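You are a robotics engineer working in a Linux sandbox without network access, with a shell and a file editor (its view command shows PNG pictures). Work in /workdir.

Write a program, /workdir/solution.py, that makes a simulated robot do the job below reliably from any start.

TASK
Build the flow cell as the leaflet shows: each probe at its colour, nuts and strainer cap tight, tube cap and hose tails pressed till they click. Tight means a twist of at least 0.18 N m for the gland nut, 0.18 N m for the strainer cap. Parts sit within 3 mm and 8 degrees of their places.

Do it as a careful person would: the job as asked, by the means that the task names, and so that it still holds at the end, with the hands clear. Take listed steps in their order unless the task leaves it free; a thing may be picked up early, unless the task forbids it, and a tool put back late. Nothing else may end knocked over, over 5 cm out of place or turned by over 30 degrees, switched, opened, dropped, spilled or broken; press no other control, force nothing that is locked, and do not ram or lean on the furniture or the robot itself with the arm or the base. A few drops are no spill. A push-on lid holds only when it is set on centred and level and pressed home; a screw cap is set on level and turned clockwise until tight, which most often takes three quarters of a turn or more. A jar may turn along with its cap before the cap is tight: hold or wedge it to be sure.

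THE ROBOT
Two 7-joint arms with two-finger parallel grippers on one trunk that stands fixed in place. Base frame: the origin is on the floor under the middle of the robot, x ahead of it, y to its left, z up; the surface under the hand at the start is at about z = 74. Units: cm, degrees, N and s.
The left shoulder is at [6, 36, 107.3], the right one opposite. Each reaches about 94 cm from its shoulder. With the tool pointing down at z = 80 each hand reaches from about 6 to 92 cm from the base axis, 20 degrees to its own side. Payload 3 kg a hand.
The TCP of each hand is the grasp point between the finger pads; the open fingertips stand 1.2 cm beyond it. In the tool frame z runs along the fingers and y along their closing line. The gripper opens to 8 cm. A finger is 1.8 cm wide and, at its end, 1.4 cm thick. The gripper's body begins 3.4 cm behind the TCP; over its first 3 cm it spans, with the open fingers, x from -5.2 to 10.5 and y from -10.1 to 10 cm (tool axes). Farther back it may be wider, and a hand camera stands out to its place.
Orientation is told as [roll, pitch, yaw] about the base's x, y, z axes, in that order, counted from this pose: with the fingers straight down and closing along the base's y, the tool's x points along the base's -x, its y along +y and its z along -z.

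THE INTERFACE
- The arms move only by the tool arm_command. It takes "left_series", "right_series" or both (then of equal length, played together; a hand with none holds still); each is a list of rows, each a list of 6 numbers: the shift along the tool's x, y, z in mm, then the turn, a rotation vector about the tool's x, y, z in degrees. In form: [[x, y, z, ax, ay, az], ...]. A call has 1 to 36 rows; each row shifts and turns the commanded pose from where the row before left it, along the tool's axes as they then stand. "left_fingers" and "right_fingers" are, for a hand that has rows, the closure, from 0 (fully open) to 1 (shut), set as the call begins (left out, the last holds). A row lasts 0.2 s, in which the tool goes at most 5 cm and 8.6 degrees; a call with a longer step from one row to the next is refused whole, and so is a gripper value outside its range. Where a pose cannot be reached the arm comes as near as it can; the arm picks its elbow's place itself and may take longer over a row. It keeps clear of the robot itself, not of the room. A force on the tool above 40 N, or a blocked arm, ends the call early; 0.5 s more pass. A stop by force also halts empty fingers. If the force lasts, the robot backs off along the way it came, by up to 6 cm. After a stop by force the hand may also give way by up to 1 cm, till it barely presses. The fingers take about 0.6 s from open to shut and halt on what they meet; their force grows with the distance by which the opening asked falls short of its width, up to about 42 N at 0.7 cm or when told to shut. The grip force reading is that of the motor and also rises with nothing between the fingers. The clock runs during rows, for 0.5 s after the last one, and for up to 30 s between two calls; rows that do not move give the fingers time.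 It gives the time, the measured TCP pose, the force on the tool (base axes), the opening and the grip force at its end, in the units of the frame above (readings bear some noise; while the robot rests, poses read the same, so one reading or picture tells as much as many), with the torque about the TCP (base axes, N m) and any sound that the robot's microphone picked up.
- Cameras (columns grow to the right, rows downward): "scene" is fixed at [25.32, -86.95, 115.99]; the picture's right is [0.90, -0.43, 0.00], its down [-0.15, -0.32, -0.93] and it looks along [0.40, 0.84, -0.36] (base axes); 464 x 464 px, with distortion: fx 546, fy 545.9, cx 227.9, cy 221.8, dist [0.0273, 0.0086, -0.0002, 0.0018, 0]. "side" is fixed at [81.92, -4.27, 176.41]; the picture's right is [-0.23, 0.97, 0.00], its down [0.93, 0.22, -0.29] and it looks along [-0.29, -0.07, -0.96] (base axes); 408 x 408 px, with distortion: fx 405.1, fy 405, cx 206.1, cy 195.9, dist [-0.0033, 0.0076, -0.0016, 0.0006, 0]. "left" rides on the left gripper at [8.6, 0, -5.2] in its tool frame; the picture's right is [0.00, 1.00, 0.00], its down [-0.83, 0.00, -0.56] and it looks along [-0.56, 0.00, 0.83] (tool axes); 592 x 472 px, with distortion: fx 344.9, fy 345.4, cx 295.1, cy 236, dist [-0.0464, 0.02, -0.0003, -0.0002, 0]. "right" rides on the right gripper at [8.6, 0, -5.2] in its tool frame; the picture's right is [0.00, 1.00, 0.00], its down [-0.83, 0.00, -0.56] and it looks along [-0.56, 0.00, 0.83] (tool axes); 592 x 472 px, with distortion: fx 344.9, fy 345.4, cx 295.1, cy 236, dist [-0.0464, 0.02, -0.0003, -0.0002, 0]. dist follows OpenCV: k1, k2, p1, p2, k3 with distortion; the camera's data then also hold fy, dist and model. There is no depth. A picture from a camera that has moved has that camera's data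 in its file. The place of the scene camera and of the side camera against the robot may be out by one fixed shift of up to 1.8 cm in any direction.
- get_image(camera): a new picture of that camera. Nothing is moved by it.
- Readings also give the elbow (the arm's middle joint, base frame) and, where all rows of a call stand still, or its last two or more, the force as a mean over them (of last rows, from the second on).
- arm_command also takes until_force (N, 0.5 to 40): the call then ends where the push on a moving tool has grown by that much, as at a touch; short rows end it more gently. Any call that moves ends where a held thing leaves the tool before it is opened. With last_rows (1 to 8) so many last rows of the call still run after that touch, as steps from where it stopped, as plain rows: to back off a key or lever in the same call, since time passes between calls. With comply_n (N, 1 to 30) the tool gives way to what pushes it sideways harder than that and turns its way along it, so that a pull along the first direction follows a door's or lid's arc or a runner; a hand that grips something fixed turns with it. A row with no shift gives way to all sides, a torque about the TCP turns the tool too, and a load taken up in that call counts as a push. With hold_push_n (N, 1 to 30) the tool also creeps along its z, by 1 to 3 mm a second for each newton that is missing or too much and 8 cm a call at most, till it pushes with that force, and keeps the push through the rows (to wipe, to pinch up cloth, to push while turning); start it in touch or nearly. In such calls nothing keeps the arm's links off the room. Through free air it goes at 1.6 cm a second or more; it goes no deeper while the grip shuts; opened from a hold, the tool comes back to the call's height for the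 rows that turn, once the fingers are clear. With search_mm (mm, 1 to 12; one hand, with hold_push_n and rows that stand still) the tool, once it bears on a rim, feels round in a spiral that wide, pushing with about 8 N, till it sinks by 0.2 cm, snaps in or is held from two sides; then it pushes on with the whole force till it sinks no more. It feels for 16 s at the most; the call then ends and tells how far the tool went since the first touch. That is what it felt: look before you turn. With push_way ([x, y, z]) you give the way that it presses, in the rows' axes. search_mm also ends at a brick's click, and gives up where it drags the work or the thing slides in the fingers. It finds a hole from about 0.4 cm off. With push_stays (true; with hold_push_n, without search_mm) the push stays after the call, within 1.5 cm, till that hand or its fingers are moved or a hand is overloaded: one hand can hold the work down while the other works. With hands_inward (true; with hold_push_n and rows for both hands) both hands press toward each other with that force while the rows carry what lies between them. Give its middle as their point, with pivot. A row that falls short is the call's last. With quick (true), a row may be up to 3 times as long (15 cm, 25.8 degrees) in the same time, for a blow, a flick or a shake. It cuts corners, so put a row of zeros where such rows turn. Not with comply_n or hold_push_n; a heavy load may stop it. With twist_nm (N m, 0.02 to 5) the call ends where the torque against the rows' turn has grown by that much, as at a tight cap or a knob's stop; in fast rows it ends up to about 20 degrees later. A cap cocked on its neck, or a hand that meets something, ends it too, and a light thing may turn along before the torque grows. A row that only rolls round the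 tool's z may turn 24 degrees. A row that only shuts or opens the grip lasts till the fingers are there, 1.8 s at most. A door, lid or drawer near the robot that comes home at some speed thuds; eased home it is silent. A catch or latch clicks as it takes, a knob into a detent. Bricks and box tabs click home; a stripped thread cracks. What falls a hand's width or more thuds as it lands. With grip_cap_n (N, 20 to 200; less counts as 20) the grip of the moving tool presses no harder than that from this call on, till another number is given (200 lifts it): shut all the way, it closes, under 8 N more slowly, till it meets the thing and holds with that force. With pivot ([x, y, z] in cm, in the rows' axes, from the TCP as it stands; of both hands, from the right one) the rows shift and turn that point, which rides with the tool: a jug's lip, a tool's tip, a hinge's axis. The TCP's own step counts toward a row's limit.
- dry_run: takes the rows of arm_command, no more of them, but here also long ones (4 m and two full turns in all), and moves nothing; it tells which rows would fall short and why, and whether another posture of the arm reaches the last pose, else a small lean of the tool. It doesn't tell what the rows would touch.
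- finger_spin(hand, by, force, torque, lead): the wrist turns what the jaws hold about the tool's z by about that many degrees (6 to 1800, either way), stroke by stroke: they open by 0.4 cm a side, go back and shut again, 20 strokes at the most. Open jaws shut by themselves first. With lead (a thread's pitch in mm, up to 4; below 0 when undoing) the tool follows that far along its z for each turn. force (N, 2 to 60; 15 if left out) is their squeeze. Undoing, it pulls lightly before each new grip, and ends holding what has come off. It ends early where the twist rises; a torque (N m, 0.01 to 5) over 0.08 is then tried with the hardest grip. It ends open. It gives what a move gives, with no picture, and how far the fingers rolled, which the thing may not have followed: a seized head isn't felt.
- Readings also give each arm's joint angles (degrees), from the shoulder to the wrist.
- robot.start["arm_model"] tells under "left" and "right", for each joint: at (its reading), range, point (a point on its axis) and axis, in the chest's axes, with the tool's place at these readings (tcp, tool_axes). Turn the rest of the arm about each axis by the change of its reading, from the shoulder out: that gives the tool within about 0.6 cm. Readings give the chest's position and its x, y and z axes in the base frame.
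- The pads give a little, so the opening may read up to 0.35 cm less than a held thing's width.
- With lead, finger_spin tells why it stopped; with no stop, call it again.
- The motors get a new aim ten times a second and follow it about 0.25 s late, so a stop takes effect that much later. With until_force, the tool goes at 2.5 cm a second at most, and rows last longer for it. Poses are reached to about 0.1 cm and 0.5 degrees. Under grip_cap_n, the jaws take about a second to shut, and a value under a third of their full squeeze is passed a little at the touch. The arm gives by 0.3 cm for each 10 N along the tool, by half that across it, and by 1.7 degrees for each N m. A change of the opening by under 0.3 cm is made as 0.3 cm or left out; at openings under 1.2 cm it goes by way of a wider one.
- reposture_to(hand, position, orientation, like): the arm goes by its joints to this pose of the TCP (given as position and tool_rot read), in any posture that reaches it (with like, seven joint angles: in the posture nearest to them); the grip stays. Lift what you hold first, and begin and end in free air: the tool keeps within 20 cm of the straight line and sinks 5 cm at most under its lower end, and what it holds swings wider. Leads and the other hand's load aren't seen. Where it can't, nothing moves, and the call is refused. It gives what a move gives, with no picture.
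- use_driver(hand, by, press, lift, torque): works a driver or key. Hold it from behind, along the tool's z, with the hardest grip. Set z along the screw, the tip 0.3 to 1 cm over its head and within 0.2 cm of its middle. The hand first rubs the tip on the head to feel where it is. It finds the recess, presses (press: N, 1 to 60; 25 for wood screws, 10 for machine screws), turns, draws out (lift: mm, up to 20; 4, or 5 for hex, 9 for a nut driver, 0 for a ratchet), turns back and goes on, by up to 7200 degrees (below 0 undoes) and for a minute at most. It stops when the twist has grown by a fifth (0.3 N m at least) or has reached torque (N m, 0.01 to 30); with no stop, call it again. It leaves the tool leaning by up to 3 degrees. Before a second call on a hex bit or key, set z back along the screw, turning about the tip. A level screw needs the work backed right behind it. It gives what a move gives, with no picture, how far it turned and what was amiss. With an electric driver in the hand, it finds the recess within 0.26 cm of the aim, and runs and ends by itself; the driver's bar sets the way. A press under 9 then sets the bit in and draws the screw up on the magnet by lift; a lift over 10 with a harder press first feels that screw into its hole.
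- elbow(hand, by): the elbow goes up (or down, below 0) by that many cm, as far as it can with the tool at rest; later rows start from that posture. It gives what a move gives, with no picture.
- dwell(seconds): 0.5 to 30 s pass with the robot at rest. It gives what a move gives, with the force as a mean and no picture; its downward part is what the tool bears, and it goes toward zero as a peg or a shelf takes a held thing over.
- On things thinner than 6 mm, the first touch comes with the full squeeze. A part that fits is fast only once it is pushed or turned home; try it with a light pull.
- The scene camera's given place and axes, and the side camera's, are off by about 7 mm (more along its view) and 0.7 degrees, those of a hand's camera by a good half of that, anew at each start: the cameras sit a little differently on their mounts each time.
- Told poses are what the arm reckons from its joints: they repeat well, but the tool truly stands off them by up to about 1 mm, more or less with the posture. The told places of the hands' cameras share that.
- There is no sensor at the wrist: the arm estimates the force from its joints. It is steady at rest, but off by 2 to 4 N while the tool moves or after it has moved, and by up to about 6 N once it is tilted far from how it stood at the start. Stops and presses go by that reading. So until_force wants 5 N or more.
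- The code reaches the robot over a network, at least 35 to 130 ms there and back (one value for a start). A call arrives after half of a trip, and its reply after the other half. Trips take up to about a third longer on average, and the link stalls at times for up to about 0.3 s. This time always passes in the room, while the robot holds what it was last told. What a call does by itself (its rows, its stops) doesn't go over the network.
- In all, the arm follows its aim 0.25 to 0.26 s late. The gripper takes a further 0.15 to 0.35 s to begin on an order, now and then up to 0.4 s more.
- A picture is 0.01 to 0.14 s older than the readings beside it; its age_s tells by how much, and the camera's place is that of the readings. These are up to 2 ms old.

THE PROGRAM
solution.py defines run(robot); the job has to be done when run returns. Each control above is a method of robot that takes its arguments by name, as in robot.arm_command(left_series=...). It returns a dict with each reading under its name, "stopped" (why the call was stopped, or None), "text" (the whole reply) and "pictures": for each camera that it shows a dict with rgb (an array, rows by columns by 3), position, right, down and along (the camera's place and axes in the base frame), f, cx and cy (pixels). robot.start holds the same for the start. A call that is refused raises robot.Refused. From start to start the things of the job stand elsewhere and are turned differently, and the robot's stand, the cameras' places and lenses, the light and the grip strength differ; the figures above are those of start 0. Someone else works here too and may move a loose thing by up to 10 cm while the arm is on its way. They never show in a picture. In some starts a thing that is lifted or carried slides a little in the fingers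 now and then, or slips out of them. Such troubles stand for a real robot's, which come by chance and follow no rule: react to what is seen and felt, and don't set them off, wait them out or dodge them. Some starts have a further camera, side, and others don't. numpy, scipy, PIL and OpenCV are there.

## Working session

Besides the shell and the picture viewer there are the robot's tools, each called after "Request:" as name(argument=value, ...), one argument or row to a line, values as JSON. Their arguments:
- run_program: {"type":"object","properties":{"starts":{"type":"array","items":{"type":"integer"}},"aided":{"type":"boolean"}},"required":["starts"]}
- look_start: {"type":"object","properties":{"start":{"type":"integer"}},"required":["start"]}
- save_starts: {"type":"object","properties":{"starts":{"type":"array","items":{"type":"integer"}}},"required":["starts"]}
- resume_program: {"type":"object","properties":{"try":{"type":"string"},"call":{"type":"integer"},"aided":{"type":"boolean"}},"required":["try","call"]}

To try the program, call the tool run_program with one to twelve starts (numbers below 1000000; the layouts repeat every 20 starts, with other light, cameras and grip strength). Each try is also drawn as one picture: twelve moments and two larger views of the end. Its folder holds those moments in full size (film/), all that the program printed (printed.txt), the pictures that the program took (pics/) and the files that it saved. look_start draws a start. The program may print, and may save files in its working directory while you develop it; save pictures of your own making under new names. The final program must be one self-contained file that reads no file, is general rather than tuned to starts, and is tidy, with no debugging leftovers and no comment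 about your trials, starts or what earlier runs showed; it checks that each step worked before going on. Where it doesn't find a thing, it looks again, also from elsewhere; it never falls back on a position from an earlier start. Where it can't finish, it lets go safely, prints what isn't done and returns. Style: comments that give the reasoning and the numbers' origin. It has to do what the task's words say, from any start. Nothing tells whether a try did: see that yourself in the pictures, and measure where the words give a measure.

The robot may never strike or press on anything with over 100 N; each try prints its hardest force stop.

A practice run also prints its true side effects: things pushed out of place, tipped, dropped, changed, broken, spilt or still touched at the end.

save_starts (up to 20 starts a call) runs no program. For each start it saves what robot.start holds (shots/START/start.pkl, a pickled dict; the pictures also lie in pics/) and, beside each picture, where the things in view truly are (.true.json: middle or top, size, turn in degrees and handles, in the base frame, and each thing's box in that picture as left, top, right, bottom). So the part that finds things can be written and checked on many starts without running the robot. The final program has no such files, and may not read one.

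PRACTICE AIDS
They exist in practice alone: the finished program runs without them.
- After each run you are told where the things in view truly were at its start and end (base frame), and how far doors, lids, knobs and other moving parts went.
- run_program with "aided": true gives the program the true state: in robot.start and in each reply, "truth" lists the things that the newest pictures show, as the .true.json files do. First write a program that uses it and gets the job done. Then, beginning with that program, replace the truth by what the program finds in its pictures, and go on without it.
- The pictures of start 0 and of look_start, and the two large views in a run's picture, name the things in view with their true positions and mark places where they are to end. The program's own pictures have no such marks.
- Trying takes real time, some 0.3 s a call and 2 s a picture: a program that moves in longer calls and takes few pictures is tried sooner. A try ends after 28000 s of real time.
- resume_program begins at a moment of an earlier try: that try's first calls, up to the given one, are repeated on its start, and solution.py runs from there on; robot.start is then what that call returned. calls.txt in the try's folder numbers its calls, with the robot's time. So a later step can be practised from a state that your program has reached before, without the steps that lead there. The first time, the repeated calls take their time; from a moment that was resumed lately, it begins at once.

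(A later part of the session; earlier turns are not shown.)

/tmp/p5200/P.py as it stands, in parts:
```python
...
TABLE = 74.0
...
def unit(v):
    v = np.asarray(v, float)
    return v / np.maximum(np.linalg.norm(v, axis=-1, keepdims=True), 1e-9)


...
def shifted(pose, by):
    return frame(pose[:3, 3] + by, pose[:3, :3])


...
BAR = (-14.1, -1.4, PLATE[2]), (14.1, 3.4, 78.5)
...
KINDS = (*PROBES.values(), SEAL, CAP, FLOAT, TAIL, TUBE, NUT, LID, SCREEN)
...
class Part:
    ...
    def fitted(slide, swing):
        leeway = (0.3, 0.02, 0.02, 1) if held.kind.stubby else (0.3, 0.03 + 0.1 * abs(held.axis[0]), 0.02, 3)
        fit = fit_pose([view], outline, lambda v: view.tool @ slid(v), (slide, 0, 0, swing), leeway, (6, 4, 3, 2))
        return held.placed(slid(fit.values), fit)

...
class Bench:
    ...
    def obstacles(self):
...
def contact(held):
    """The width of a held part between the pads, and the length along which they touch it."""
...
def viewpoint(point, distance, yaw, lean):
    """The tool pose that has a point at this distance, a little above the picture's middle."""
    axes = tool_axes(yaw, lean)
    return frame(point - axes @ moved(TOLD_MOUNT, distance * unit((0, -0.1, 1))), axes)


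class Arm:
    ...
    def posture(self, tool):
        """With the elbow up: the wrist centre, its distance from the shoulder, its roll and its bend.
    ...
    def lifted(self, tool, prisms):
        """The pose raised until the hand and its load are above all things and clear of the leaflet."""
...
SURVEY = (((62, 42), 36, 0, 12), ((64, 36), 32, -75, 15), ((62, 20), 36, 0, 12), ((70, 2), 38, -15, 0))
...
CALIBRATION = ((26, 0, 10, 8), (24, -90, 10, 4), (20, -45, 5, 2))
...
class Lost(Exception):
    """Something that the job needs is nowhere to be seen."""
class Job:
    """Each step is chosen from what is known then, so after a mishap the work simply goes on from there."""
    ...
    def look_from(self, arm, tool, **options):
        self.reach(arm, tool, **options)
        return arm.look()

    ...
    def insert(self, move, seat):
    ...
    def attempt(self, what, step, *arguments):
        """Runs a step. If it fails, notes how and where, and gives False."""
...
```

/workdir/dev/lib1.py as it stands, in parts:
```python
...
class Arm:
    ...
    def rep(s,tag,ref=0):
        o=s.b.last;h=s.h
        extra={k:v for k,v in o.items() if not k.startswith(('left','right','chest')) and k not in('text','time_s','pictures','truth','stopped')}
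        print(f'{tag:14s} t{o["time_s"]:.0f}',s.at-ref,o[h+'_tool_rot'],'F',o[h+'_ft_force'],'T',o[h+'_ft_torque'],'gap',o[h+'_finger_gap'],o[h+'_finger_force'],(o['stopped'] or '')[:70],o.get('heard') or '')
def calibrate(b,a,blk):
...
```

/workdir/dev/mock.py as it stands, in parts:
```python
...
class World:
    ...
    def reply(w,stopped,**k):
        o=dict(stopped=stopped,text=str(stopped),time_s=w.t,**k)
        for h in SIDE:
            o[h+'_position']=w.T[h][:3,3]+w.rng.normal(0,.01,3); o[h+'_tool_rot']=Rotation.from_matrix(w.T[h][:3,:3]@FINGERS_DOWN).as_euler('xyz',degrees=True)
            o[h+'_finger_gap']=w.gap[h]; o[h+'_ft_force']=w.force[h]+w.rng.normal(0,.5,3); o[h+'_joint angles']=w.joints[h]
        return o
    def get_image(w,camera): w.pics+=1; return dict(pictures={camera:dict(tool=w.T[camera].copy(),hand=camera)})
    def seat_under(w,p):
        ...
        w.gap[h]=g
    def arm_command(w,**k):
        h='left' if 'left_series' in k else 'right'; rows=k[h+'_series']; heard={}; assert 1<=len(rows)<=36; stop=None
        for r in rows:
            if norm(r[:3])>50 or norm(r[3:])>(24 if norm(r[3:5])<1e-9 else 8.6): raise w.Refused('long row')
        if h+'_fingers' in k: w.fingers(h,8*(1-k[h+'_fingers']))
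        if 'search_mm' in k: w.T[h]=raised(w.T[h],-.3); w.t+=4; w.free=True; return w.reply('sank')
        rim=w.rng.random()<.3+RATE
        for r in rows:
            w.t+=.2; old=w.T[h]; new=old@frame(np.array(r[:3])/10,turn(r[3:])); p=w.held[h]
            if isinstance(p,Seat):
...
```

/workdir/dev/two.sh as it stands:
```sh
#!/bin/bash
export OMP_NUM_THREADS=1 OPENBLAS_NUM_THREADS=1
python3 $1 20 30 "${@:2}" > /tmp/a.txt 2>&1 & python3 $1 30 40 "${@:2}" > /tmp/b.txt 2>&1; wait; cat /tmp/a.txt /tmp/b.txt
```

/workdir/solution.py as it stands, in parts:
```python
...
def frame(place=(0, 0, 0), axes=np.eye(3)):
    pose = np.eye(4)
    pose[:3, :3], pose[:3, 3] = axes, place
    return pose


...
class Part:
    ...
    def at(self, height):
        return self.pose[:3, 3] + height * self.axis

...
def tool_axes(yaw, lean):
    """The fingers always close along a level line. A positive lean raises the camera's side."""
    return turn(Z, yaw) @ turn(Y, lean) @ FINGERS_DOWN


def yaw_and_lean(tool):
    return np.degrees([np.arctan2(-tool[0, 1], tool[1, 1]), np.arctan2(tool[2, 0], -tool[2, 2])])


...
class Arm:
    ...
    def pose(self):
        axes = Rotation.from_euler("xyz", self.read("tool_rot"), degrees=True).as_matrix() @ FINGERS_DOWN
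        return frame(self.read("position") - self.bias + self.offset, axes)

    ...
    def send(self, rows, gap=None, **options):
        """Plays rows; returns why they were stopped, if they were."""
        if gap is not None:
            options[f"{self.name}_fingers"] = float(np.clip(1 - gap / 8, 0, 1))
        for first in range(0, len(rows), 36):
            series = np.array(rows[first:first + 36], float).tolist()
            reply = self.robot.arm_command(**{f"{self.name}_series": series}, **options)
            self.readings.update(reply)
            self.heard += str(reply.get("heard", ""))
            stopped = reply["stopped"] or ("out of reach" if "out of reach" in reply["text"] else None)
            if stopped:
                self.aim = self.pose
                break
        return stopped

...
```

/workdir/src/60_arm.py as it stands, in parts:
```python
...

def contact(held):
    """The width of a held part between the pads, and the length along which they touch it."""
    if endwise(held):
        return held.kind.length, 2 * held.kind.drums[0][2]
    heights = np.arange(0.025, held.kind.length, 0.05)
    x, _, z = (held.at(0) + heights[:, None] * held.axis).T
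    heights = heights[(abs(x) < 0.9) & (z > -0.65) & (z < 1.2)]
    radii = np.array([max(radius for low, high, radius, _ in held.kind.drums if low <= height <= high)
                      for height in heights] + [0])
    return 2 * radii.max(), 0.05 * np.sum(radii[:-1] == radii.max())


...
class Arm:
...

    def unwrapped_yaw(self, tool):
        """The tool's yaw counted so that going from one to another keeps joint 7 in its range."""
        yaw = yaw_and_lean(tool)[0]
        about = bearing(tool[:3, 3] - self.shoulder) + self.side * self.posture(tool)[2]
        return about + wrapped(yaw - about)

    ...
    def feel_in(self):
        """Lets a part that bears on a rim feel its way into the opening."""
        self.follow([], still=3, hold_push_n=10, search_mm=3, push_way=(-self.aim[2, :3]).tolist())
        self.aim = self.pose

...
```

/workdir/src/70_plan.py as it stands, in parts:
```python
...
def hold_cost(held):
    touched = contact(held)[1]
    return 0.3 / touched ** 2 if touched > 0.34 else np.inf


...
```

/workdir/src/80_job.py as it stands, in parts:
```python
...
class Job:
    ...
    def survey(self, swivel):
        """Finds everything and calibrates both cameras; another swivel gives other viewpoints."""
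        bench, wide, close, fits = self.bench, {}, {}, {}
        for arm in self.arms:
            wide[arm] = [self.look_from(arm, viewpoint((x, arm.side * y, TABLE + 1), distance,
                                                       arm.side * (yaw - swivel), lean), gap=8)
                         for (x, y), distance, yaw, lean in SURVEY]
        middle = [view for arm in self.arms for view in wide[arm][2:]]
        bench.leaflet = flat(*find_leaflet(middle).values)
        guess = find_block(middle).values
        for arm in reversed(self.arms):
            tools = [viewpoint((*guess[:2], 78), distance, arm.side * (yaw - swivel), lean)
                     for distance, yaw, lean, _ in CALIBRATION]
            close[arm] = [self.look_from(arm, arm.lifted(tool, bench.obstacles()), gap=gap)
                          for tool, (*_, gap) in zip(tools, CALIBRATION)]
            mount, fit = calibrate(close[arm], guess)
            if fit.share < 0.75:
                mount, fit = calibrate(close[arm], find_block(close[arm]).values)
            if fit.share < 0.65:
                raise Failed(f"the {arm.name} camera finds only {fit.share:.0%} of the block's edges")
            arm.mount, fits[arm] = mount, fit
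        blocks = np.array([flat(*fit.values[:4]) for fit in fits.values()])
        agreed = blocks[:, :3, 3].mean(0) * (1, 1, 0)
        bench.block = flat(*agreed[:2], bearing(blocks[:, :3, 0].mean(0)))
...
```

```bash
cd /workdir && python3 - <<'EOF'
import sys; sys.path.insert(0,'dev'); from ed import sub
sub(60,'''def contact(held):
    """The width of a held part between the pads, and the length along which they touch it."""''','''def contact(held, margin=0.0):
    """The width of a held part between the pads, and the length along which they touch it."""''')
sub(60,"heights[(abs(x) < 0.9) & (z > -0.65) & (z < 1.2)]","heights[(abs(x) < 0.9 + margin) & (z > -0.65 - margin) & (z < 1.2 + margin)]")
sub(70,'''    touched = contact(held)[1]
    return 0.3 / touched ** 2 if touched > 0.34 else np.inf''','''    """A short contact is unsure, and so is one with a collar just beside the pads."""
    width, touched = contact(held)
    return 0.3 / touched ** 2 if touched > 0.34 and contact(held, 0.2)[0] == width else np.inf''')
sub(60,'''    def unwrapped_yaw(self, tool):''','''    def within_reach(self, tool):
        """The pose, drawn toward the shoulder as far as need be."""
        while self.posture(tool)[1] > 70:
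            tool = shifted(tool, unit((self.shoulder - tool[:3, 3]) * (1, 1, 0)))
        return tool

    def unwrapped_yaw(self, tool):''')
sub(80,'''        bench, wide, close, fits = self.bench, {}, {}, {}
        for arm in self.arms:
            wide[arm] = [self.look_from(arm, viewpoint((x, arm.side * y, TABLE + 1), distance,
                                                       arm.side * (yaw - swivel), lean), gap=8)
                         for (x, y), distance, yaw, lean in SURVEY]
''','''        bench, wide, close, fits = self.bench, {}, {}, {}

        def look(arm, place, distance, yaw, lean, gap=8):
            tool = arm.within_reach(viewpoint(place, distance, arm.side * (yaw - swivel), lean))
            return self.look_from(arm, arm.lifted(tool, bench.obstacles()), gap=gap)

        for arm in self.arms:
            wide[arm] = [look(arm, (x, arm.side * y, TABLE + 1), *how) for (x, y), *how in SURVEY]
''')
sub(80,'''            tools = [viewpoint((*guess[:2], 78), distance, arm.side * (yaw - swivel), lean)
                     for distance, yaw, lean, _ in CALIBRATION]
            close[arm] = [self.look_from(arm, arm.lifted(tool, bench.obstacles()), gap=gap)
                          for tool, (*_, gap) in zip(tools, CALIBRATION)]
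''','''            close[arm] = [look(arm, (*guess[:2], BAR[1][2]), *how) for how in CALIBRATION]
''')
EOF
timeout 575 dev/two.sh dev/mock.py 0.08 1 | cut -c1-300
```

```text
0 OK sim 767s cpu 44s pics 118 msgs 3 {'moved:blue probe': 1, 'touch': 1, 'slide': 1, 'moved:float': 1} The flow cell is built.
1 BAD ['the hose tail at the out port'] 2 [1021, 1021, 1021, 1021] sim 990s cpu 62s pics 176 msgs 24 {'moved:sight tube': 1, 'touch': 1, 'moved:strainer cap': 1, 'slip:hose tail': 1} Not done: the hose tail at the out port
   1x At the screen at the strainer port: the hand met something on its way down to the screen
   1x At the hose tail at the out port: the hose tail slipped out of the left hand
   21x At the hose tail at the out port: there is no room to take the hose tail
   1x Stopping: the hose tail at the out port could not be finished.
2 OK sim 868s cpu 23s pics 145 msgs 7 {'moved:sight tube': 1, 'moved:screen': 1, 'slip:float': 1, 'slip:hose tail': 2} The flow cell is built.
3 BAD ['the nut at probe port 3', 'the screen at the strainer port', 'the strainer cap at the strainer port', 'the sight tube at the sight port', 'the float at the sight port', 'the tube cap at the sight port', 'the hose tail at the in port', 'the hose tail at the out port'] 0 [1010, 1015] sim 797s 
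   1x At the red probe at probe port 3: the red probe is no longer where it was
   1x At the nut at probe port 1: the nut slipped out of the left hand
   23x At the nut at probe port 3: there is no room to take the nut
   1x Stopping: the nut at probe port 3 could not be finished.
4 OK sim 889s cpu 37s pics 146 msgs 5 {'slip:blue probe': 1, 'moved:yellow probe': 1, 'moved:nut': 1, 'slip:strainer cap': 1, 'slide': 2, 'moved:float': 1, 'moved:hose tail': 1} The flow cell is built.
5 OK sim 694s cpu 13s pics 112 msgs 1 {'moved:blue probe': 1, 'slide': 2} The flow cell is built.
6 OK sim 767s cpu 17s pics 124 msgs 4 {'slip:red probe': 1, 'slip:hose tail': 1} The flow cell is built.
7 OK sim 771s cpu 18s pics 124 msgs 3 {'moved:yellow probe': 1, 'slip:float': 1, 'moved:float': 1, 'slip:hose tail': 1} The flow cell is built.
8 OK sim 841s cpu 18s pics 143 msgs 5 {'slip:seal': 1, 'slide': 2, 'moved:yellow probe': 1, 'moved:nut': 1, 'touch': 1, 'moved:tube cap': 1} The flow cell is built.
9 BAD ['the hose tail at the out port'] 2 [1021, 1055, 1021, 1021] sim 974s cpu 48s pics 179 msgs 25 {'moved:seal': 1, 'slip:nut': 1, 'REACH[65. 14. 90.]': 3, 'REACH[64. 14. 90.]': 1, 'REACH[64. 15. 90.]': 3, 'REACH[63. 15. 90.]': 1, 'REACH[63. 16. 90.]': 4, 'REACH[62. 16. 90.]': 1, 'REACH[62. 17. 9
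   1x At the nut at probe port 1: the nut slipped out of the left hand
   1x At the nut at probe port 2: it is not seen to be down after 1021 degrees
   1x At the hose tail at the out port: the hose tail slipped out of the left hand
   21x At the hose tail at the out port: there is no room to take the hose tail
   1x Stopping: the hose tail at the out port could not be finished.
10 OK sim 716s cpu 26s pics 114 msgs 3 {'moved:blue probe': 1, 'touch': 1, 'slide': 1, 'REACH[70. 13. 91.]': 2, 'REACH[70. 12. 91.]': 3, 'REACH[70. 11. 90.]': 3} The flow cell is built.
11 OK sim 718s cpu 21s pics 115 msgs 1 {'moved:blue probe': 1} The flow cell is built.
12 OK sim 770s cpu 30s pics 122 msgs 3 {'moved:seal': 1, 'HIT left[50. 33. 76.]': 1, 'slide': 1, 'moved:blue probe': 1, 'moved:nut': 1, 'touch': 1} The flow cell is built.
13 BAD ['the red probe at probe port 3', 'the nut at probe port 1', 'the nut at probe port 2', 'the nut at probe port 3', 'the screen at the strainer port', 'the strainer cap at the strainer port', 'the sight tube at the sight port', 'the float at the sight port', 'the tube cap at the sight port', '
   1x At the yellow probe at probe port 2: the yellow probe slipped out of the left hand
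   1x At the yellow probe at probe port 2: it is not to be seen in its place
   1x the yellow probe at probe port 2 was felt to go in and is nowhere else, but no picture confirms it.
   1x At the red probe at probe port 3: the red probe slipped out of the left hand
   21x At the red probe at probe port 3: there is no room to take the red probe
   1x Stopping: the red probe at probe port 3 could not be finished.
14 OK sim 737s cpu 23s pics 118 msgs 2 {'slip:seal': 1, 'moved:seal': 1, 'touch': 1} The flow cell is built.
15 OK sim 766s cpu 32s pics 116 msgs 2 {'slip:nut': 1, 'moved:hose tail': 1, 'touch': 1, 'REACH[ 53. -30.  89.]': 10, 'REACH[ 52. -30.  89.]': 1, 'REACH[ 52. -29.  89.]': 2, 'REACH[ 51. -29.  89.]': 5, 'REACH[ 50. -29.  89.]': 3, 'REACH[ 50. -28.  89.]': 2, 'REACH[ 49. -28.  89.]': 5, 'REACH[ 48. -2
16 BAD ['the hose tail at the out port'] 2 [1021, 1021, 1021, 1021] sim 1024s cpu 57s pics 188 msgs 27 {'slide': 1, 'moved:sight tube': 1, 'moved:hose tail': 2, 'touch': 1, 'slip:hose tail': 1} Not done: the hose tail at the out port
   1x At the blue probe at probe port 1: the blue probe is no longer where it was
   1x At the nut at probe port 2: the nut is no longer where it was
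   1x At the sight tube at the sight port: the fingers shut to 0.0 cm, but the sight tube is 2.0 wide
   1x At the hose tail at the in port: the hand met something on its way down to the hose tail
   1x At the hose tail at the out port: the hose tail slipped out of the left hand
   1x At the hose tail at the out port: the fingers shut to 0.0 cm, but the hose tail is 4.4 wide
   20x At the hose tail at the out port: there is no room to take the hose tail
   1x Stopping: the hose tail at the out port could not be finished.
17 OK sim 692s cpu 14s pics 107 msgs 0 {'slide': 2} The flow cell is built.
18 OK sim 713s cpu 12s pics 108 msgs 0 {'slide': 2} The flow cell is built.
19 OK sim 746s cpu 22s pics 116 msgs 1 {'moved:hose tail': 1} The flow cell is built.
```

```bash
cd /workdir && python3 - <<'EOF'
import sys; sys.path.insert(0,'dev'); from ed import sub
sub(60,'''            way = [self.lifted(frame(point[:3], tool_axes(*point[3:])), prisms)
                   for point in np.linspace(*ends, count)]
''','''            way = [self.lifted(frame(point[:3], tool_axes(*point[3:])), prisms)
                   for point in np.linspace(*ends, count)]
            way[1:-1] = [self.lifted(self.within_reach(pose), prisms) for pose in way[1:-1]]
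''')
sub(60,"while self.posture(tool)[1] > 70:","while self.posture(tool)[1] > 70.7:")
EOF
cat > dev/hook.py <<'EOF'


# ---- dev hook (not part of the final program)
import pickle as _pk, traceback as _tb, time as _tm
np.set_printoptions(precision=2, suppress=True, linewidth=200)
_S = dict(n=0, t=0.0, job=None, truth=None)
def _log(*a):
    with open('log.txt', 'a') as f: print(f"{_S['n']:4d} {_S['t']:6.1f}", *a, file=f)
def _pp(p): return None if p is None else (p.kind.name, p.pose, p.sunk)
def _d(x):
    if isinstance(x, Part): return f"<{x.kind.name} {x.at(0)} ax{x.axis}" + (f" sh{x.fit.share:.2f}>" if x.fit else ">")
    if isinstance(x, Move): return f"[{x.cost:.1f} {x.arm.name} {x.tool[:3,3]} {yaw_and_lean(x.tool).round()} gap{x.gap:.1f}]" if x.arm else f"[{x.cost:.1f}]"
    if isinstance(x, Fit): return f"fit{x.values} sh{x.share:.2f}"
    if isinstance(x, Arm): return x.name
    if isinstance(x, (list, tuple)): return ' '.join(_d(y) for y in x)
    if isinstance(x, np.ndarray): return f"{x[:3,3]}" if x.shape == (4, 4) else str(x) if x.size < 5 else ''
    if isinstance(x, float): return f"{x:.2f}"
    return str(x) if isinstance(x, (Seat, int, str, type(None))) else ''
class _Proxy:
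    def __init__(s, r): s._r = r; s.start = r.start; s.Refused = r.Refused
    def __getattr__(s, name):
        def call(**k):
            o = getattr(s._r, name)(**k); _S['n'] += 1; _S['t'] = o.get('time_s', _S['t']); j = _S['job']
            if name == 'get_image':
                h = k['camera']; a = [a for a in j.arms if a.name == h][0]; b = j.bench
                _pk.dump(dict(pic={q: v for q, v in o['pictures'][h].items() if q != 'rgb'}, hand=h, gap=a.gap, mount=a.mount, offset=a.offset, held=_pp(a.held), truth=o.get('truth'),
                              block=b.block, leaflet=b.leaflet, trays=b.trays, loose=[_pp(p) for p in b.loose], fitted={j.seats.index(q): _pp(p) for q, p in b.fitted.items()}), open(f"look{_S['n']:04d}.pk", 'wb'))
                _log('  look', h, a.pose[:3, 3])
            elif name == 'arm_command':
                h = 'left' if 'left_series' in k else 'right'
                x = {q: v for q, v in k.items() if 'series' not in q and q != 'push_way'}
                _log('   ', h[0], len(k[h + '_series']), x or '', np.array(o[h + '_position']), np.array(o[h + '_tool_rot']), 'F', np.array(o[h + '_ft_force']), 'T', o[h + '_ft_torque'][2], 'g', o[h + '_finger_gap'], o[h + '_finger_force'], o.get('heard') or '', (o['stopped'] or '')[:110], 'OUT-OF-REACH' * ('out of reach' in o['text']))
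            else: _log('   ', name)
            return o
        return call
def _wrap(owner, name, before):
    f = owner[name] if isinstance(owner, dict) else getattr(owner, name)
    def g(*a, **k):
        if before: _log('>>', name, _d(a[1:]))
        try: r = f(*a, **k)
        except Failed as e:
            if before: _log('!!', name, e)
            raise
        if not before: _log('  =', name, _d(r))
        return r
    owner.__setitem__(name, g) if isinstance(owner, dict) else setattr(owner, name, g)
for _n in 'relocate refit_held refit_block find_in_port find_parts calibrate find_block find_tray find_leaflet label_colours'.split(): _wrap(globals(), _n, False)
for _n in 'survey review search inspect fetch put_down hand_over insert press_home tighten find_block_again'.split(): _wrap(Job, _n, True)
for _n in 'lower'.split(): _wrap(Arm, _n, False)
_init = Job.__init__
def _init2(s, r): _init(s, r); _S['job'] = s
Job.__init__ = _init2
_run = run
def run(robot):
    try: _run(_Proxy(robot))
    finally: print(f"sim {_S['t']:.0f}s calls {_S['n']} cpu {_tm.process_time():.0f}s")
EOF
cat > dev/build.sh <<'EOF'
#!/bin/bash
cd /workdir; cat src/*.py > solution.py; [ -n "$1" ] && cat dev/$1.py >> solution.py; python3 -m py_compile solution.py && wc -l solution.py
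EOF
chmod +x dev/build.sh; dev/build.sh hook; df -h /workdir | tail -1; ls runs/006_start2/pics | tail -3; grep -c get_image runs/006_start2/calls.txt; grep get_image runs/006_start2/calls.txt | tail -1; timeout 100 python3 dev/mock.py 35 36
```

```text
2156 solution.py
/dev/vda        252G  3.3G   78G   5% /
295_right.png
297_right.json
297_right.png
51
257 664.5 s get_image
15 OK sim 679s cpu 33s pics 106 msgs 0 {} The flow cell is built.
```

```bash
cd /workdir && cat > dev/skip.py <<'EOF'
def _build(self):
    if not any(self.attempt("Survey", self.survey, swivel) for swivel in (0, 15)): raise Lost("block")
    self.attempt("Search", self.search, KINDS)
    for seat in self.seats:
        if seat.mate and not seat.mate.done: continue
        bad = 0
        for _ in range(20):
            try: bad += not self.attempt(f"At {seat}", self.advance, seat)
            except Lost as e: print(e); break
            if seat.done or bad > 3 or _S['t'] > 1250: break
        for arm in self.arms:
            if arm.held: self.attempt("Letting go", self.put_down, arm)
        if _S['t'] > 1250: break
Job.build = _build
EOF
cat dev/hook.py dev/skip.py > dev/hookskip.py; dev/build.sh hookskip
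```

```text
2170 solution.py
```

Request:
run_program(
  starts=[62,63,64,65,67,69],
  aided=true,
)

```text
start 62: the program ran to its end; ended at 926 s after 586 calls; force stops 0; side effects: none; picture: runs/011_start62/film.png
truly, at the start (base frame, cm): flow cell block middle [57.7, -5.5, 76.9], turned 171.0 degrees; probe seal middle [56.4, 19.1, 75.3], turned -65.0 degrees; acidity probe middle [67.2, 22.0, 78.9], turned -89.0 degrees; probe seal middle [56.4, 36.4, 74.8], turned 155.0 degrees; oxygen probe middle [67.3, 15.0, 78.9], turned -89.0 degrees; probe seal middle [51.3, 19.0, 75.3], turned 88.0 degrees; conductivity probe middle [67.1, 29.0, 78.9], turned -89.0 degrees; strainer screen middle [68.9, -35.1, 77.2], turned 12.0 degrees; sight tube middle [68.4, -39.2, 79.3], turned -86.0 degrees; meter float middle [57.3, -38.7, 75.4], turned -111.0 degrees; gland nut middle [61.7, 31.5, 75.8], turned -73.0 degrees; gland nut middle [60.6, 21.9, 75.8], turned -89.0 degrees; gland nut middle [61.9, 16.8, 75.8], turned -18.0 degrees; strainer cap middle [60.0, -33.1, 76.1], turned -50.0 degrees; tube cap middle [60.5, -44.7, 75.2], turned -163.0 degrees; hose tail middle [55.0, -24.5, 74.9], turned -85.0 degrees
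truly, at the end (base frame, cm): flow cell block middle [57.7, -5.5, 76.9], turned 171.0 degrees; probe seal middle [51.7, -5.6, 79.9], turned -110.0 degrees; acidity probe middle [63.5, -7.5, 80.9], turned -119.0 degrees; probe seal middle [63.5, -7.5, 79.9], turned 146.0 degrees; oxygen probe middle [57.6, -6.5, 80.9], turned -114.0 degrees; probe seal middle [57.6, -6.5, 79.9], turned 66.0 degrees; conductivity probe middle [51.7, -5.5, 80.9], turned -119.0 degrees; strainer screen middle [69.4, -8.4, 78.5], turned 4.0 degrees; sight tube middle [45.7, -4.6, 80.6], turned -43.0 degrees; meter float middle [45.7, -4.6, 79.3], turned -71.0 degrees; gland nut middle [51.6, -5.6, 80.2], turned -113.0 degrees; gland nut middle [57.5, -6.5, 80.2], turned -134.0 degrees; gland nut middle [63.5, -7.5, 80.2], turned -62.0 degrees; strainer cap middle [69.4, -8.4, 80.0], turned -63.0 degrees; tube cap middle [45.7, -4.6, 85.2], turned -110.0 degrees; hose tail middle [70.1, -3.8, 78.0], turned -164.0 degrees
At the hose tail at the in port: the hose tail slipped out of the left hand
At the hose tail at the in port: it did not click
At the hose tail at the in port: it did not click
At the hose tail at the in port: it did not click
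At the hose tail at the out port: the hose tail is no longer where it was
Not done: the hose tail at the in port
sim 926s calls 586 cpu 107s

start 63: the program ran to its end; ended at 848 s after 554 calls; force stops 0; side effects: none; picture: runs/011_start63/film.png
truly, at the start (base frame, cm): flow cell block middle [70.0, -6.0, 76.9], turned -89.0 degrees; probe seal middle [68.7, 22.4, 75.3], turned -117.0 degrees; acidity probe middle [73.1, 23.0, 78.9], turned -90.0 degrees; probe seal middle [57.4, 36.2, 74.8], turned 26.0 degrees; oxygen probe middle [73.1, 16.0, 78.9], turned -90.0 degrees; probe seal middle [72.8, 36.4, 74.8], turned 141.0 degrees; conductivity probe middle [73.1, 30.0, 78.9], turned -90.0 degrees; strainer screen middle [74.7, -43.6, 77.2], turned -13.0 degrees; sight tube middle [75.0, -36.6, 79.3], turned -88.0 degrees; meter float middle [65.3, -30.9, 75.4], turned 23.0 degrees; gland nut middle [67.9, 31.4, 75.8], turned 73.0 degrees; gland nut middle [62.3, 25.2, 75.8], turned -18.0 degrees; gland nut middle [67.2, 14.5, 75.8], turned 144.0 degrees; strainer cap middle [71.7, -30.5, 76.1], turned 145.0 degrees; tube cap middle [68.6, -40.3, 75.2], turned -88.0 degrees; hose tail middle [61.4, -27.1, 75.4], turned 177.0 degrees
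truly, at the end (base frame, cm): flow cell block middle [69.9, -6.0, 76.9], turned -89.0 degrees; probe seal middle [71.0, -12.1, 79.9], turned -178.0 degrees; acidity probe middle [70.8, -0.1, 80.9], turned -104.0 degrees; probe seal middle [70.8, -0.1, 79.9], turned 61.0 degrees; oxygen probe middle [71.0, -6.1, 80.9], turned -114.0 degrees; probe seal middle [71.0, -6.0, 79.9], turned 177.0 degrees; conductivity probe middle [71.0, -12.1, 80.9], turned -113.0 degrees; strainer screen middle [70.7, 6.0, 78.5], turned 2.0 degrees; sight tube middle [71.2, -18.0, 80.6], turned -81.0 degrees; meter float middle [71.3, -18.0, 79.3], turned 28.0 degrees; gland nut middle [70.9, -6.0, 80.2], turned 18.0 degrees; gland nut middle [70.8, 0.0, 80.6], turned -34.0 degrees; gland nut middle [71.1, -12.0, 80.2], turned 101.0 degrees; strainer cap middle [70.7, 6.0, 80.0], turned 103.0 degrees; tube cap middle [71.2, -18.0, 85.2], turned -43.0 degrees; hose tail middle [47.8, -14.7, 76.2], turned -98.0 degrees
At the nut at probe port 1: there is no room to turn it
At the nut at probe port 1: there is no room to turn it
At the nut at probe port 1: there is no room to turn it
At the nut at probe port 1: there is no room to turn it
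At the hose tail at the out port: the left hand was stopped on its way (out of reach)
At the hose tail at the out port: the left hand was stopped on its way (out of reach)
At the hose tail at the out port: the left hand was stopped on its way (out of reach)
At the hose tail at the out port: the left hand was stopped on its way (out of reach)
Not done: the nut at probe port 1; the hose tail at the out port
sim 848s calls 554 cpu 120s

start 64: the program ran to its end; ended at 1102 s after 667 calls; force stops 1, the hardest at 44 N; side effects: none; picture: runs/011_start64/film.png
truly, at the start (base frame, cm): flow cell block middle [66.2, -5.9, 76.9], turned -89.0 degrees; probe seal middle [54.7, 10.1, 74.8], turned 148.0 degrees; acidity probe middle [73.1, 23.0, 78.9], turned -90.0 degrees; probe seal middle [75.0, 8.3, 74.8], turned 172.0 degrees; oxygen probe middle [73.1, 16.0, 78.9], turned -90.0 degrees; probe seal middle [74.0, 26.3, 75.3], turned -172.0 degrees; conductivity probe middle [73.1, 30.0, 78.9], turned -90.0 degrees; strainer screen middle [60.5, -47.0, 77.2], turned -140.0 degrees; sight tube middle [70.8, -38.7, 79.3], turned -95.0 degrees; meter float middle [57.6, -32.3, 75.4], turned -163.0 degrees; gland nut middle [66.5, 30.0, 75.8], turned -90.0 degrees; gland nut middle [66.5, 23.0, 75.8], turned -90.0 degrees; gland nut middle [65.2, 13.2, 75.8], turned -113.0 degrees; strainer cap middle [62.3, -31.3, 76.1], turned -176.0 degrees; tube cap middle [66.0, -38.9, 75.2], turned -82.0 degrees; hose tail middle [56.7, -23.8, 74.9], turned 176.0 degrees
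truly, at the end (base frame, cm): flow cell block middle [66.2, -5.9, 76.9], turned -89.0 degrees; probe seal middle [67.0, 0.1, 79.9], turned 104.0 degrees; acidity probe middle [67.0, 0.1, 80.9], turned -114.0 degrees; probe seal middle [67.1, -5.9, 79.9], turned 64.0 degrees; oxygen probe middle [67.1, -5.9, 80.9], turned -113.0 degrees; probe seal middle [67.3, -11.9, 79.9], turned 113.0 degrees; conductivity probe middle [67.3, -11.9, 80.9], turned -128.0 degrees; strainer screen middle [66.9, 6.1, 78.5], turned -86.0 degrees; sight tube middle [67.4, -17.9, 80.6], turned -78.0 degrees; meter float middle [67.4, -18.0, 79.3], turned -148.0 degrees; gland nut middle [67.3, -11.9, 80.2], turned -150.0 degrees; gland nut middle [67.0, 0.1, 80.2], turned -109.0 degrees; gland nut middle [67.2, -5.9, 80.6], turned -128.0 degrees; strainer cap middle [66.9, 6.1, 80.0], turned -154.0 degrees; tube cap middle [67.4, -17.9, 85.2], turned -73.0 degrees; hose tail middle [56.7, -23.8, 74.9], turned 176.0 degrees
At the seal at probe port 2: the seal is no longer where it was
At the nut at probe port 2: there is no room to turn it
At the nut at probe port 2: there is no room to turn it
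At the nut at probe port 2: there is no room to turn it
At the nut at probe port 2: there is no room to turn it
At the hose tail at the in port: it sticks 0.4 cm short of its seat
At the hose tail at the in port: it sticks 0.8 cm short of its seat
At the hose tail at the in port: it sticks 0.9 cm short of its seat
At the hose tail at the in port: it has shifted in the fingers
At the hose tail at the out port: the hose tail is no longer where it was
At the hose tail at the out port: the left hand was stopped on its way (out of reach)
At the hose tail at the out port: the left hand was stopped on its way (out of reach)
At the hose tail at the out port: the left hand was stopped on its way (out of reach)
Not done: the nut at probe port 2; the hose tail at the in port; the hose tail at the out port
sim 1102s calls 667 cpu 151s

start 65: the program ran to its end; ended at 858 s after 528 calls; force stops 0; side effects: none; picture: runs/011_start65/film.png
truly, at the start (base frame, cm): flow cell block middle [57.0, -4.6, 76.9], turned 32.0 degrees; probe seal middle [50.0, 24.2, 74.8], turned 25.0 degrees; acidity probe middle [68.1, 28.0, 78.9], turned -90.0 degrees; probe seal middle [73.2, 27.8, 74.8], turned 40.0 degrees; oxygen probe middle [68.1, 21.0, 78.9], turned -90.0 degrees; probe seal middle [73.2, 15.9, 74.8], turned -91.0 degrees; conductivity probe middle [68.1, 35.0, 78.9], turned -90.0 degrees; strainer screen middle [66.5, -40.5, 77.2], turned -137.0 degrees; sight tube middle [65.6, -32.2, 79.3], turned -88.0 degrees; meter float middle [60.6, -43.4, 75.4], turned 179.0 degrees; gland nut middle [53.5, 43.3, 75.3], turned -46.0 degrees; gland nut middle [61.5, 30.0, 75.8], turned -172.0 degrees; gland nut middle [63.6, 21.3, 75.8], turned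 134.0 degrees; strainer cap middle [59.8, -24.6, 76.1], turned -129.0 degrees; tube cap middle [59.1, -36.0, 75.2], turned -88.0 degrees; hose tail middle [52.1, -22.8, 75.4], turned -57.0 degrees
truly, at the end (base frame, cm): flow cell block middle [57.0, -4.6, 76.9], turned 32.0 degrees; acidity probe middle [51.4, -7.0, 80.9], turned -119.0 degrees; probe seal middle [61.5, -0.6, 79.9], turned -36.0 degrees; oxygen probe middle [56.5, -3.8, 80.9], turned -120.0 degrees; probe seal middle [51.4, -7.0, 79.9], turned -141.0 degrees; conductivity probe middle [61.5, -0.6, 80.9], turned -127.0 degrees; strainer screen middle [46.3, -10.2, 78.5], turned -108.0 degrees; sight tube middle [66.6, 2.6, 80.6], turned -52.0 degrees; gland nut middle [61.5, -0.6, 80.2], turned -99.0 degrees; gland nut middle [56.5, -3.8, 80.2], turned 136.0 degrees; gland nut middle [51.4, -7.0, 80.2], turned 89.0 degrees; strainer cap middle [46.3, -10.2, 80.0], turned -88.0 degrees; tube cap middle [66.6, 2.6, 85.2], turned -52.0 degrees; hose tail middle [69.3, -1.6, 78.2], turned -56.0 degrees; hose tail middle [49.0, -14.4, 78.2], turned -32.0 degrees; cell fittings tray middle [59.0, -32.5, 75.0], turned -88.0 degrees
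At the nut at probe port 1: the nut is no longer where it was
The flow cell is built.
sim 858s calls 528 cpu 110s

start 67: the program ran to its end; ended at 846 s after 537 calls; force stops 0; side effects: none; picture: runs/011_start67/film.png
truly, at the start (base frame, cm): flow cell block middle [59.9, 6.8, 76.9], turned 170.0 degrees; probe seal middle [50.1, 25.6, 75.3], turned 158.0 degrees; acidity probe middle [66.3, 32.4, 78.9], turned -94.0 degrees; probe seal middle [73.3, 39.0, 74.8], turned 41.0 degrees; oxygen probe middle [65.8, 25.4, 78.9], turned -94.0 degrees; probe seal middle [55.6, 34.7, 75.3], turned -36.0 degrees; conductivity probe middle [66.9, 39.4, 78.9], turned -94.0 degrees; strainer screen middle [54.0, -26.4, 77.2], turned 103.0 degrees; sight tube middle [69.8, -24.0, 79.3], turned -94.0 degrees; meter float middle [63.8, -14.0, 75.4], turned -168.0 degrees; gland nut middle [60.3, 39.9, 75.8], turned -94.0 degrees; gland nut middle [59.7, 32.9, 75.8], turned -94.0 degrees; gland nut middle [60.7, 24.6, 75.8], turned 12.0 degrees; strainer cap middle [68.3, -18.7, 76.1], turned -52.0 degrees; tube cap middle [60.8, -26.4, 75.2], turned 179.0 degrees; hose tail middle [49.0, -16.0, 74.9], turned 164.0 degrees
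truly, at the end (base frame, cm): flow cell block middle [59.9, 6.8, 76.9], turned 170.0 degrees; probe seal middle [65.7, 4.8, 79.9], turned 142.0 degrees; acidity probe middle [65.7, 4.8, 80.9], turned -118.0 degrees; probe seal middle [53.8, 6.9, 79.9], turned 148.0 degrees; oxygen probe middle [59.8, 5.9, 80.9], turned -110.0 degrees; probe seal middle [59.8, 5.9, 79.9], turned -61.0 degrees; conductivity probe middle [53.8, 6.8, 80.9], turned -125.0 degrees; strainer screen middle [71.5, 3.8, 78.5], turned 133.0 degrees; sight tube middle [47.9, 7.9, 80.6], turned -65.0 degrees; meter float middle [48.0, 7.9, 79.3], turned -145.0 degrees; gland nut middle [65.6, 4.8, 80.6], turned -124.0 degrees; gland nut middle [53.8, 6.8, 80.2], turned -113.0 degrees; gland nut middle [59.7, 5.8, 80.2], turned -22.0 degrees; strainer cap middle [71.5, 3.8, 80.0], turned -22.0 degrees; tube cap middle [47.9, 7.9, 85.2], turned -129.0 degrees; hose tail middle [48.7, 12.8, 78.2], turned 162.0 degrees
At the nut at probe port 1: there is no room to turn it
At the nut at probe port 1: there is no room to turn it
At the nut at probe port 1: there is no room to turn it
At the nut at probe port 1: there is no room to turn it
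At the nut at probe port 3: the nut is no longer where it was
Not done: the nut at probe port 1
sim 846s calls 537 cpu 112s

start 69: the program ran to its end; ended at 1280 s after 1117 calls; force stops 0; side effects: none; picture: runs/011_start69/film.png
truly, at the start (base frame, cm): flow cell block middle [58.0, 7.6, 76.9], turned 50.0 degrees; probe seal middle [61.7, 25.0, 74.8], turned -96.0 degrees; acidity probe middle [68.1, 38.0, 78.9], turned -90.0 degrees; probe seal middle [73.4, 26.7, 74.8], turned 72.0 degrees; oxygen probe middle [68.1, 31.0, 78.9], turned -90.0 degrees; probe seal middle [55.8, 37.3, 75.3], turned 146.0 degrees; conductivity probe middle [68.1, 45.0, 78.9], turned -90.0 degrees; strainer screen middle [61.4, -16.4, 77.2], turned 28.0 degrees; sight tube middle [70.0, -24.5, 79.3], turned -81.0 degrees; meter float middle [64.8, -26.4, 75.4], turned 178.0 degrees; gland nut middle [63.8, 43.1, 75.8], turned 86.0 degrees; gland nut middle [63.6, 36.0, 75.8], turned -155.0 degrees; gland nut middle [61.5, 31.0, 75.8], turned -90.0 degrees; strainer cap middle [60.4, -21.1, 76.1], turned -161.0 degrees; tube cap middle [65.1, -30.8, 75.2], turned 40.0 degrees; hose tail middle [53.7, -18.3, 75.4], turned 26.0 degrees
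truly, at the end (base frame, cm): flow cell block middle [57.4, 7.1, 76.9], turned 49.0 degrees; probe seal middle [56.7, 7.8, 79.9], turned -52.0 degrees; acidity probe middle [52.8, 3.2, 80.9], turned -141.0 degrees; probe seal middle [60.6, 12.2, 79.9], turned 32.0 degrees; oxygen probe middle [56.7, 7.7, 80.9], turned -114.0 degrees; probe seal middle [52.8, 3.2, 79.9], turned 99.0 degrees; conductivity probe middle [60.6, 12.2, 80.9], turned -122.0 degrees; strainer screen middle [61.4, -16.4, 77.2], turned 28.0 degrees; sight tube middle [70.0, -24.5, 79.3], turned -81.0 degrees; meter float middle [64.8, -26.4, 75.4], turned 178.0 degrees; gland nut middle [52.8, 3.2, 80.2], turned -176.0 degrees; gland nut middle [63.6, 36.0, 75.8], turned -155.0 degrees; gland nut middle [61.5, 31.0, 75.8], turned -90.0 degrees; strainer cap middle [60.4, -21.1, 76.1], turned -161.0 degrees; tube cap middle [65.1, -30.8, 75.2], turned 40.0 degrees; hose tail middle [53.7, -18.3, 75.4], turned 26.0 degrees
At the nut at probe port 1: the nut is no longer where it was
At the nut at probe port 1: only 33% of the block's edges are where they were
Not done: the nut at probe port 1; the nut at probe port 2; the nut at probe port 3; the screen at the strainer port; the strainer cap at the strainer port; the sight tube at the sight port; the float at the sight port; the tube cap at the sight port; the hose tail at the in port; the hose tail at the out port
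sim 1280s calls 1117 cpu 86s
```

```bash
cd /workdir; ls; ls runs | tail -20; wc -l src/*
```

```text
__pycache__
data
dev
pics
runs
shots
solution.py
src
start0
v
009_start32
009_start33
009_start34
009_start35
009_start36
009_start37
009_start38
009_start39
010_start56
010_start57
010_start58
010_start59
010_start60
010_start61
011_start62
011_start63
011_start64
011_start65
011_start67
011_start69
    99 src/10_head.py
   304 src/20_view.py
   129 src/30_bench.py
   280 src/40_parts.py
    74 src/45_close.py
   104 src/50_map.py
   291 src/60_arm.py
   352 src/70_plan.py
   467 src/80_job.py
  2100 total
```

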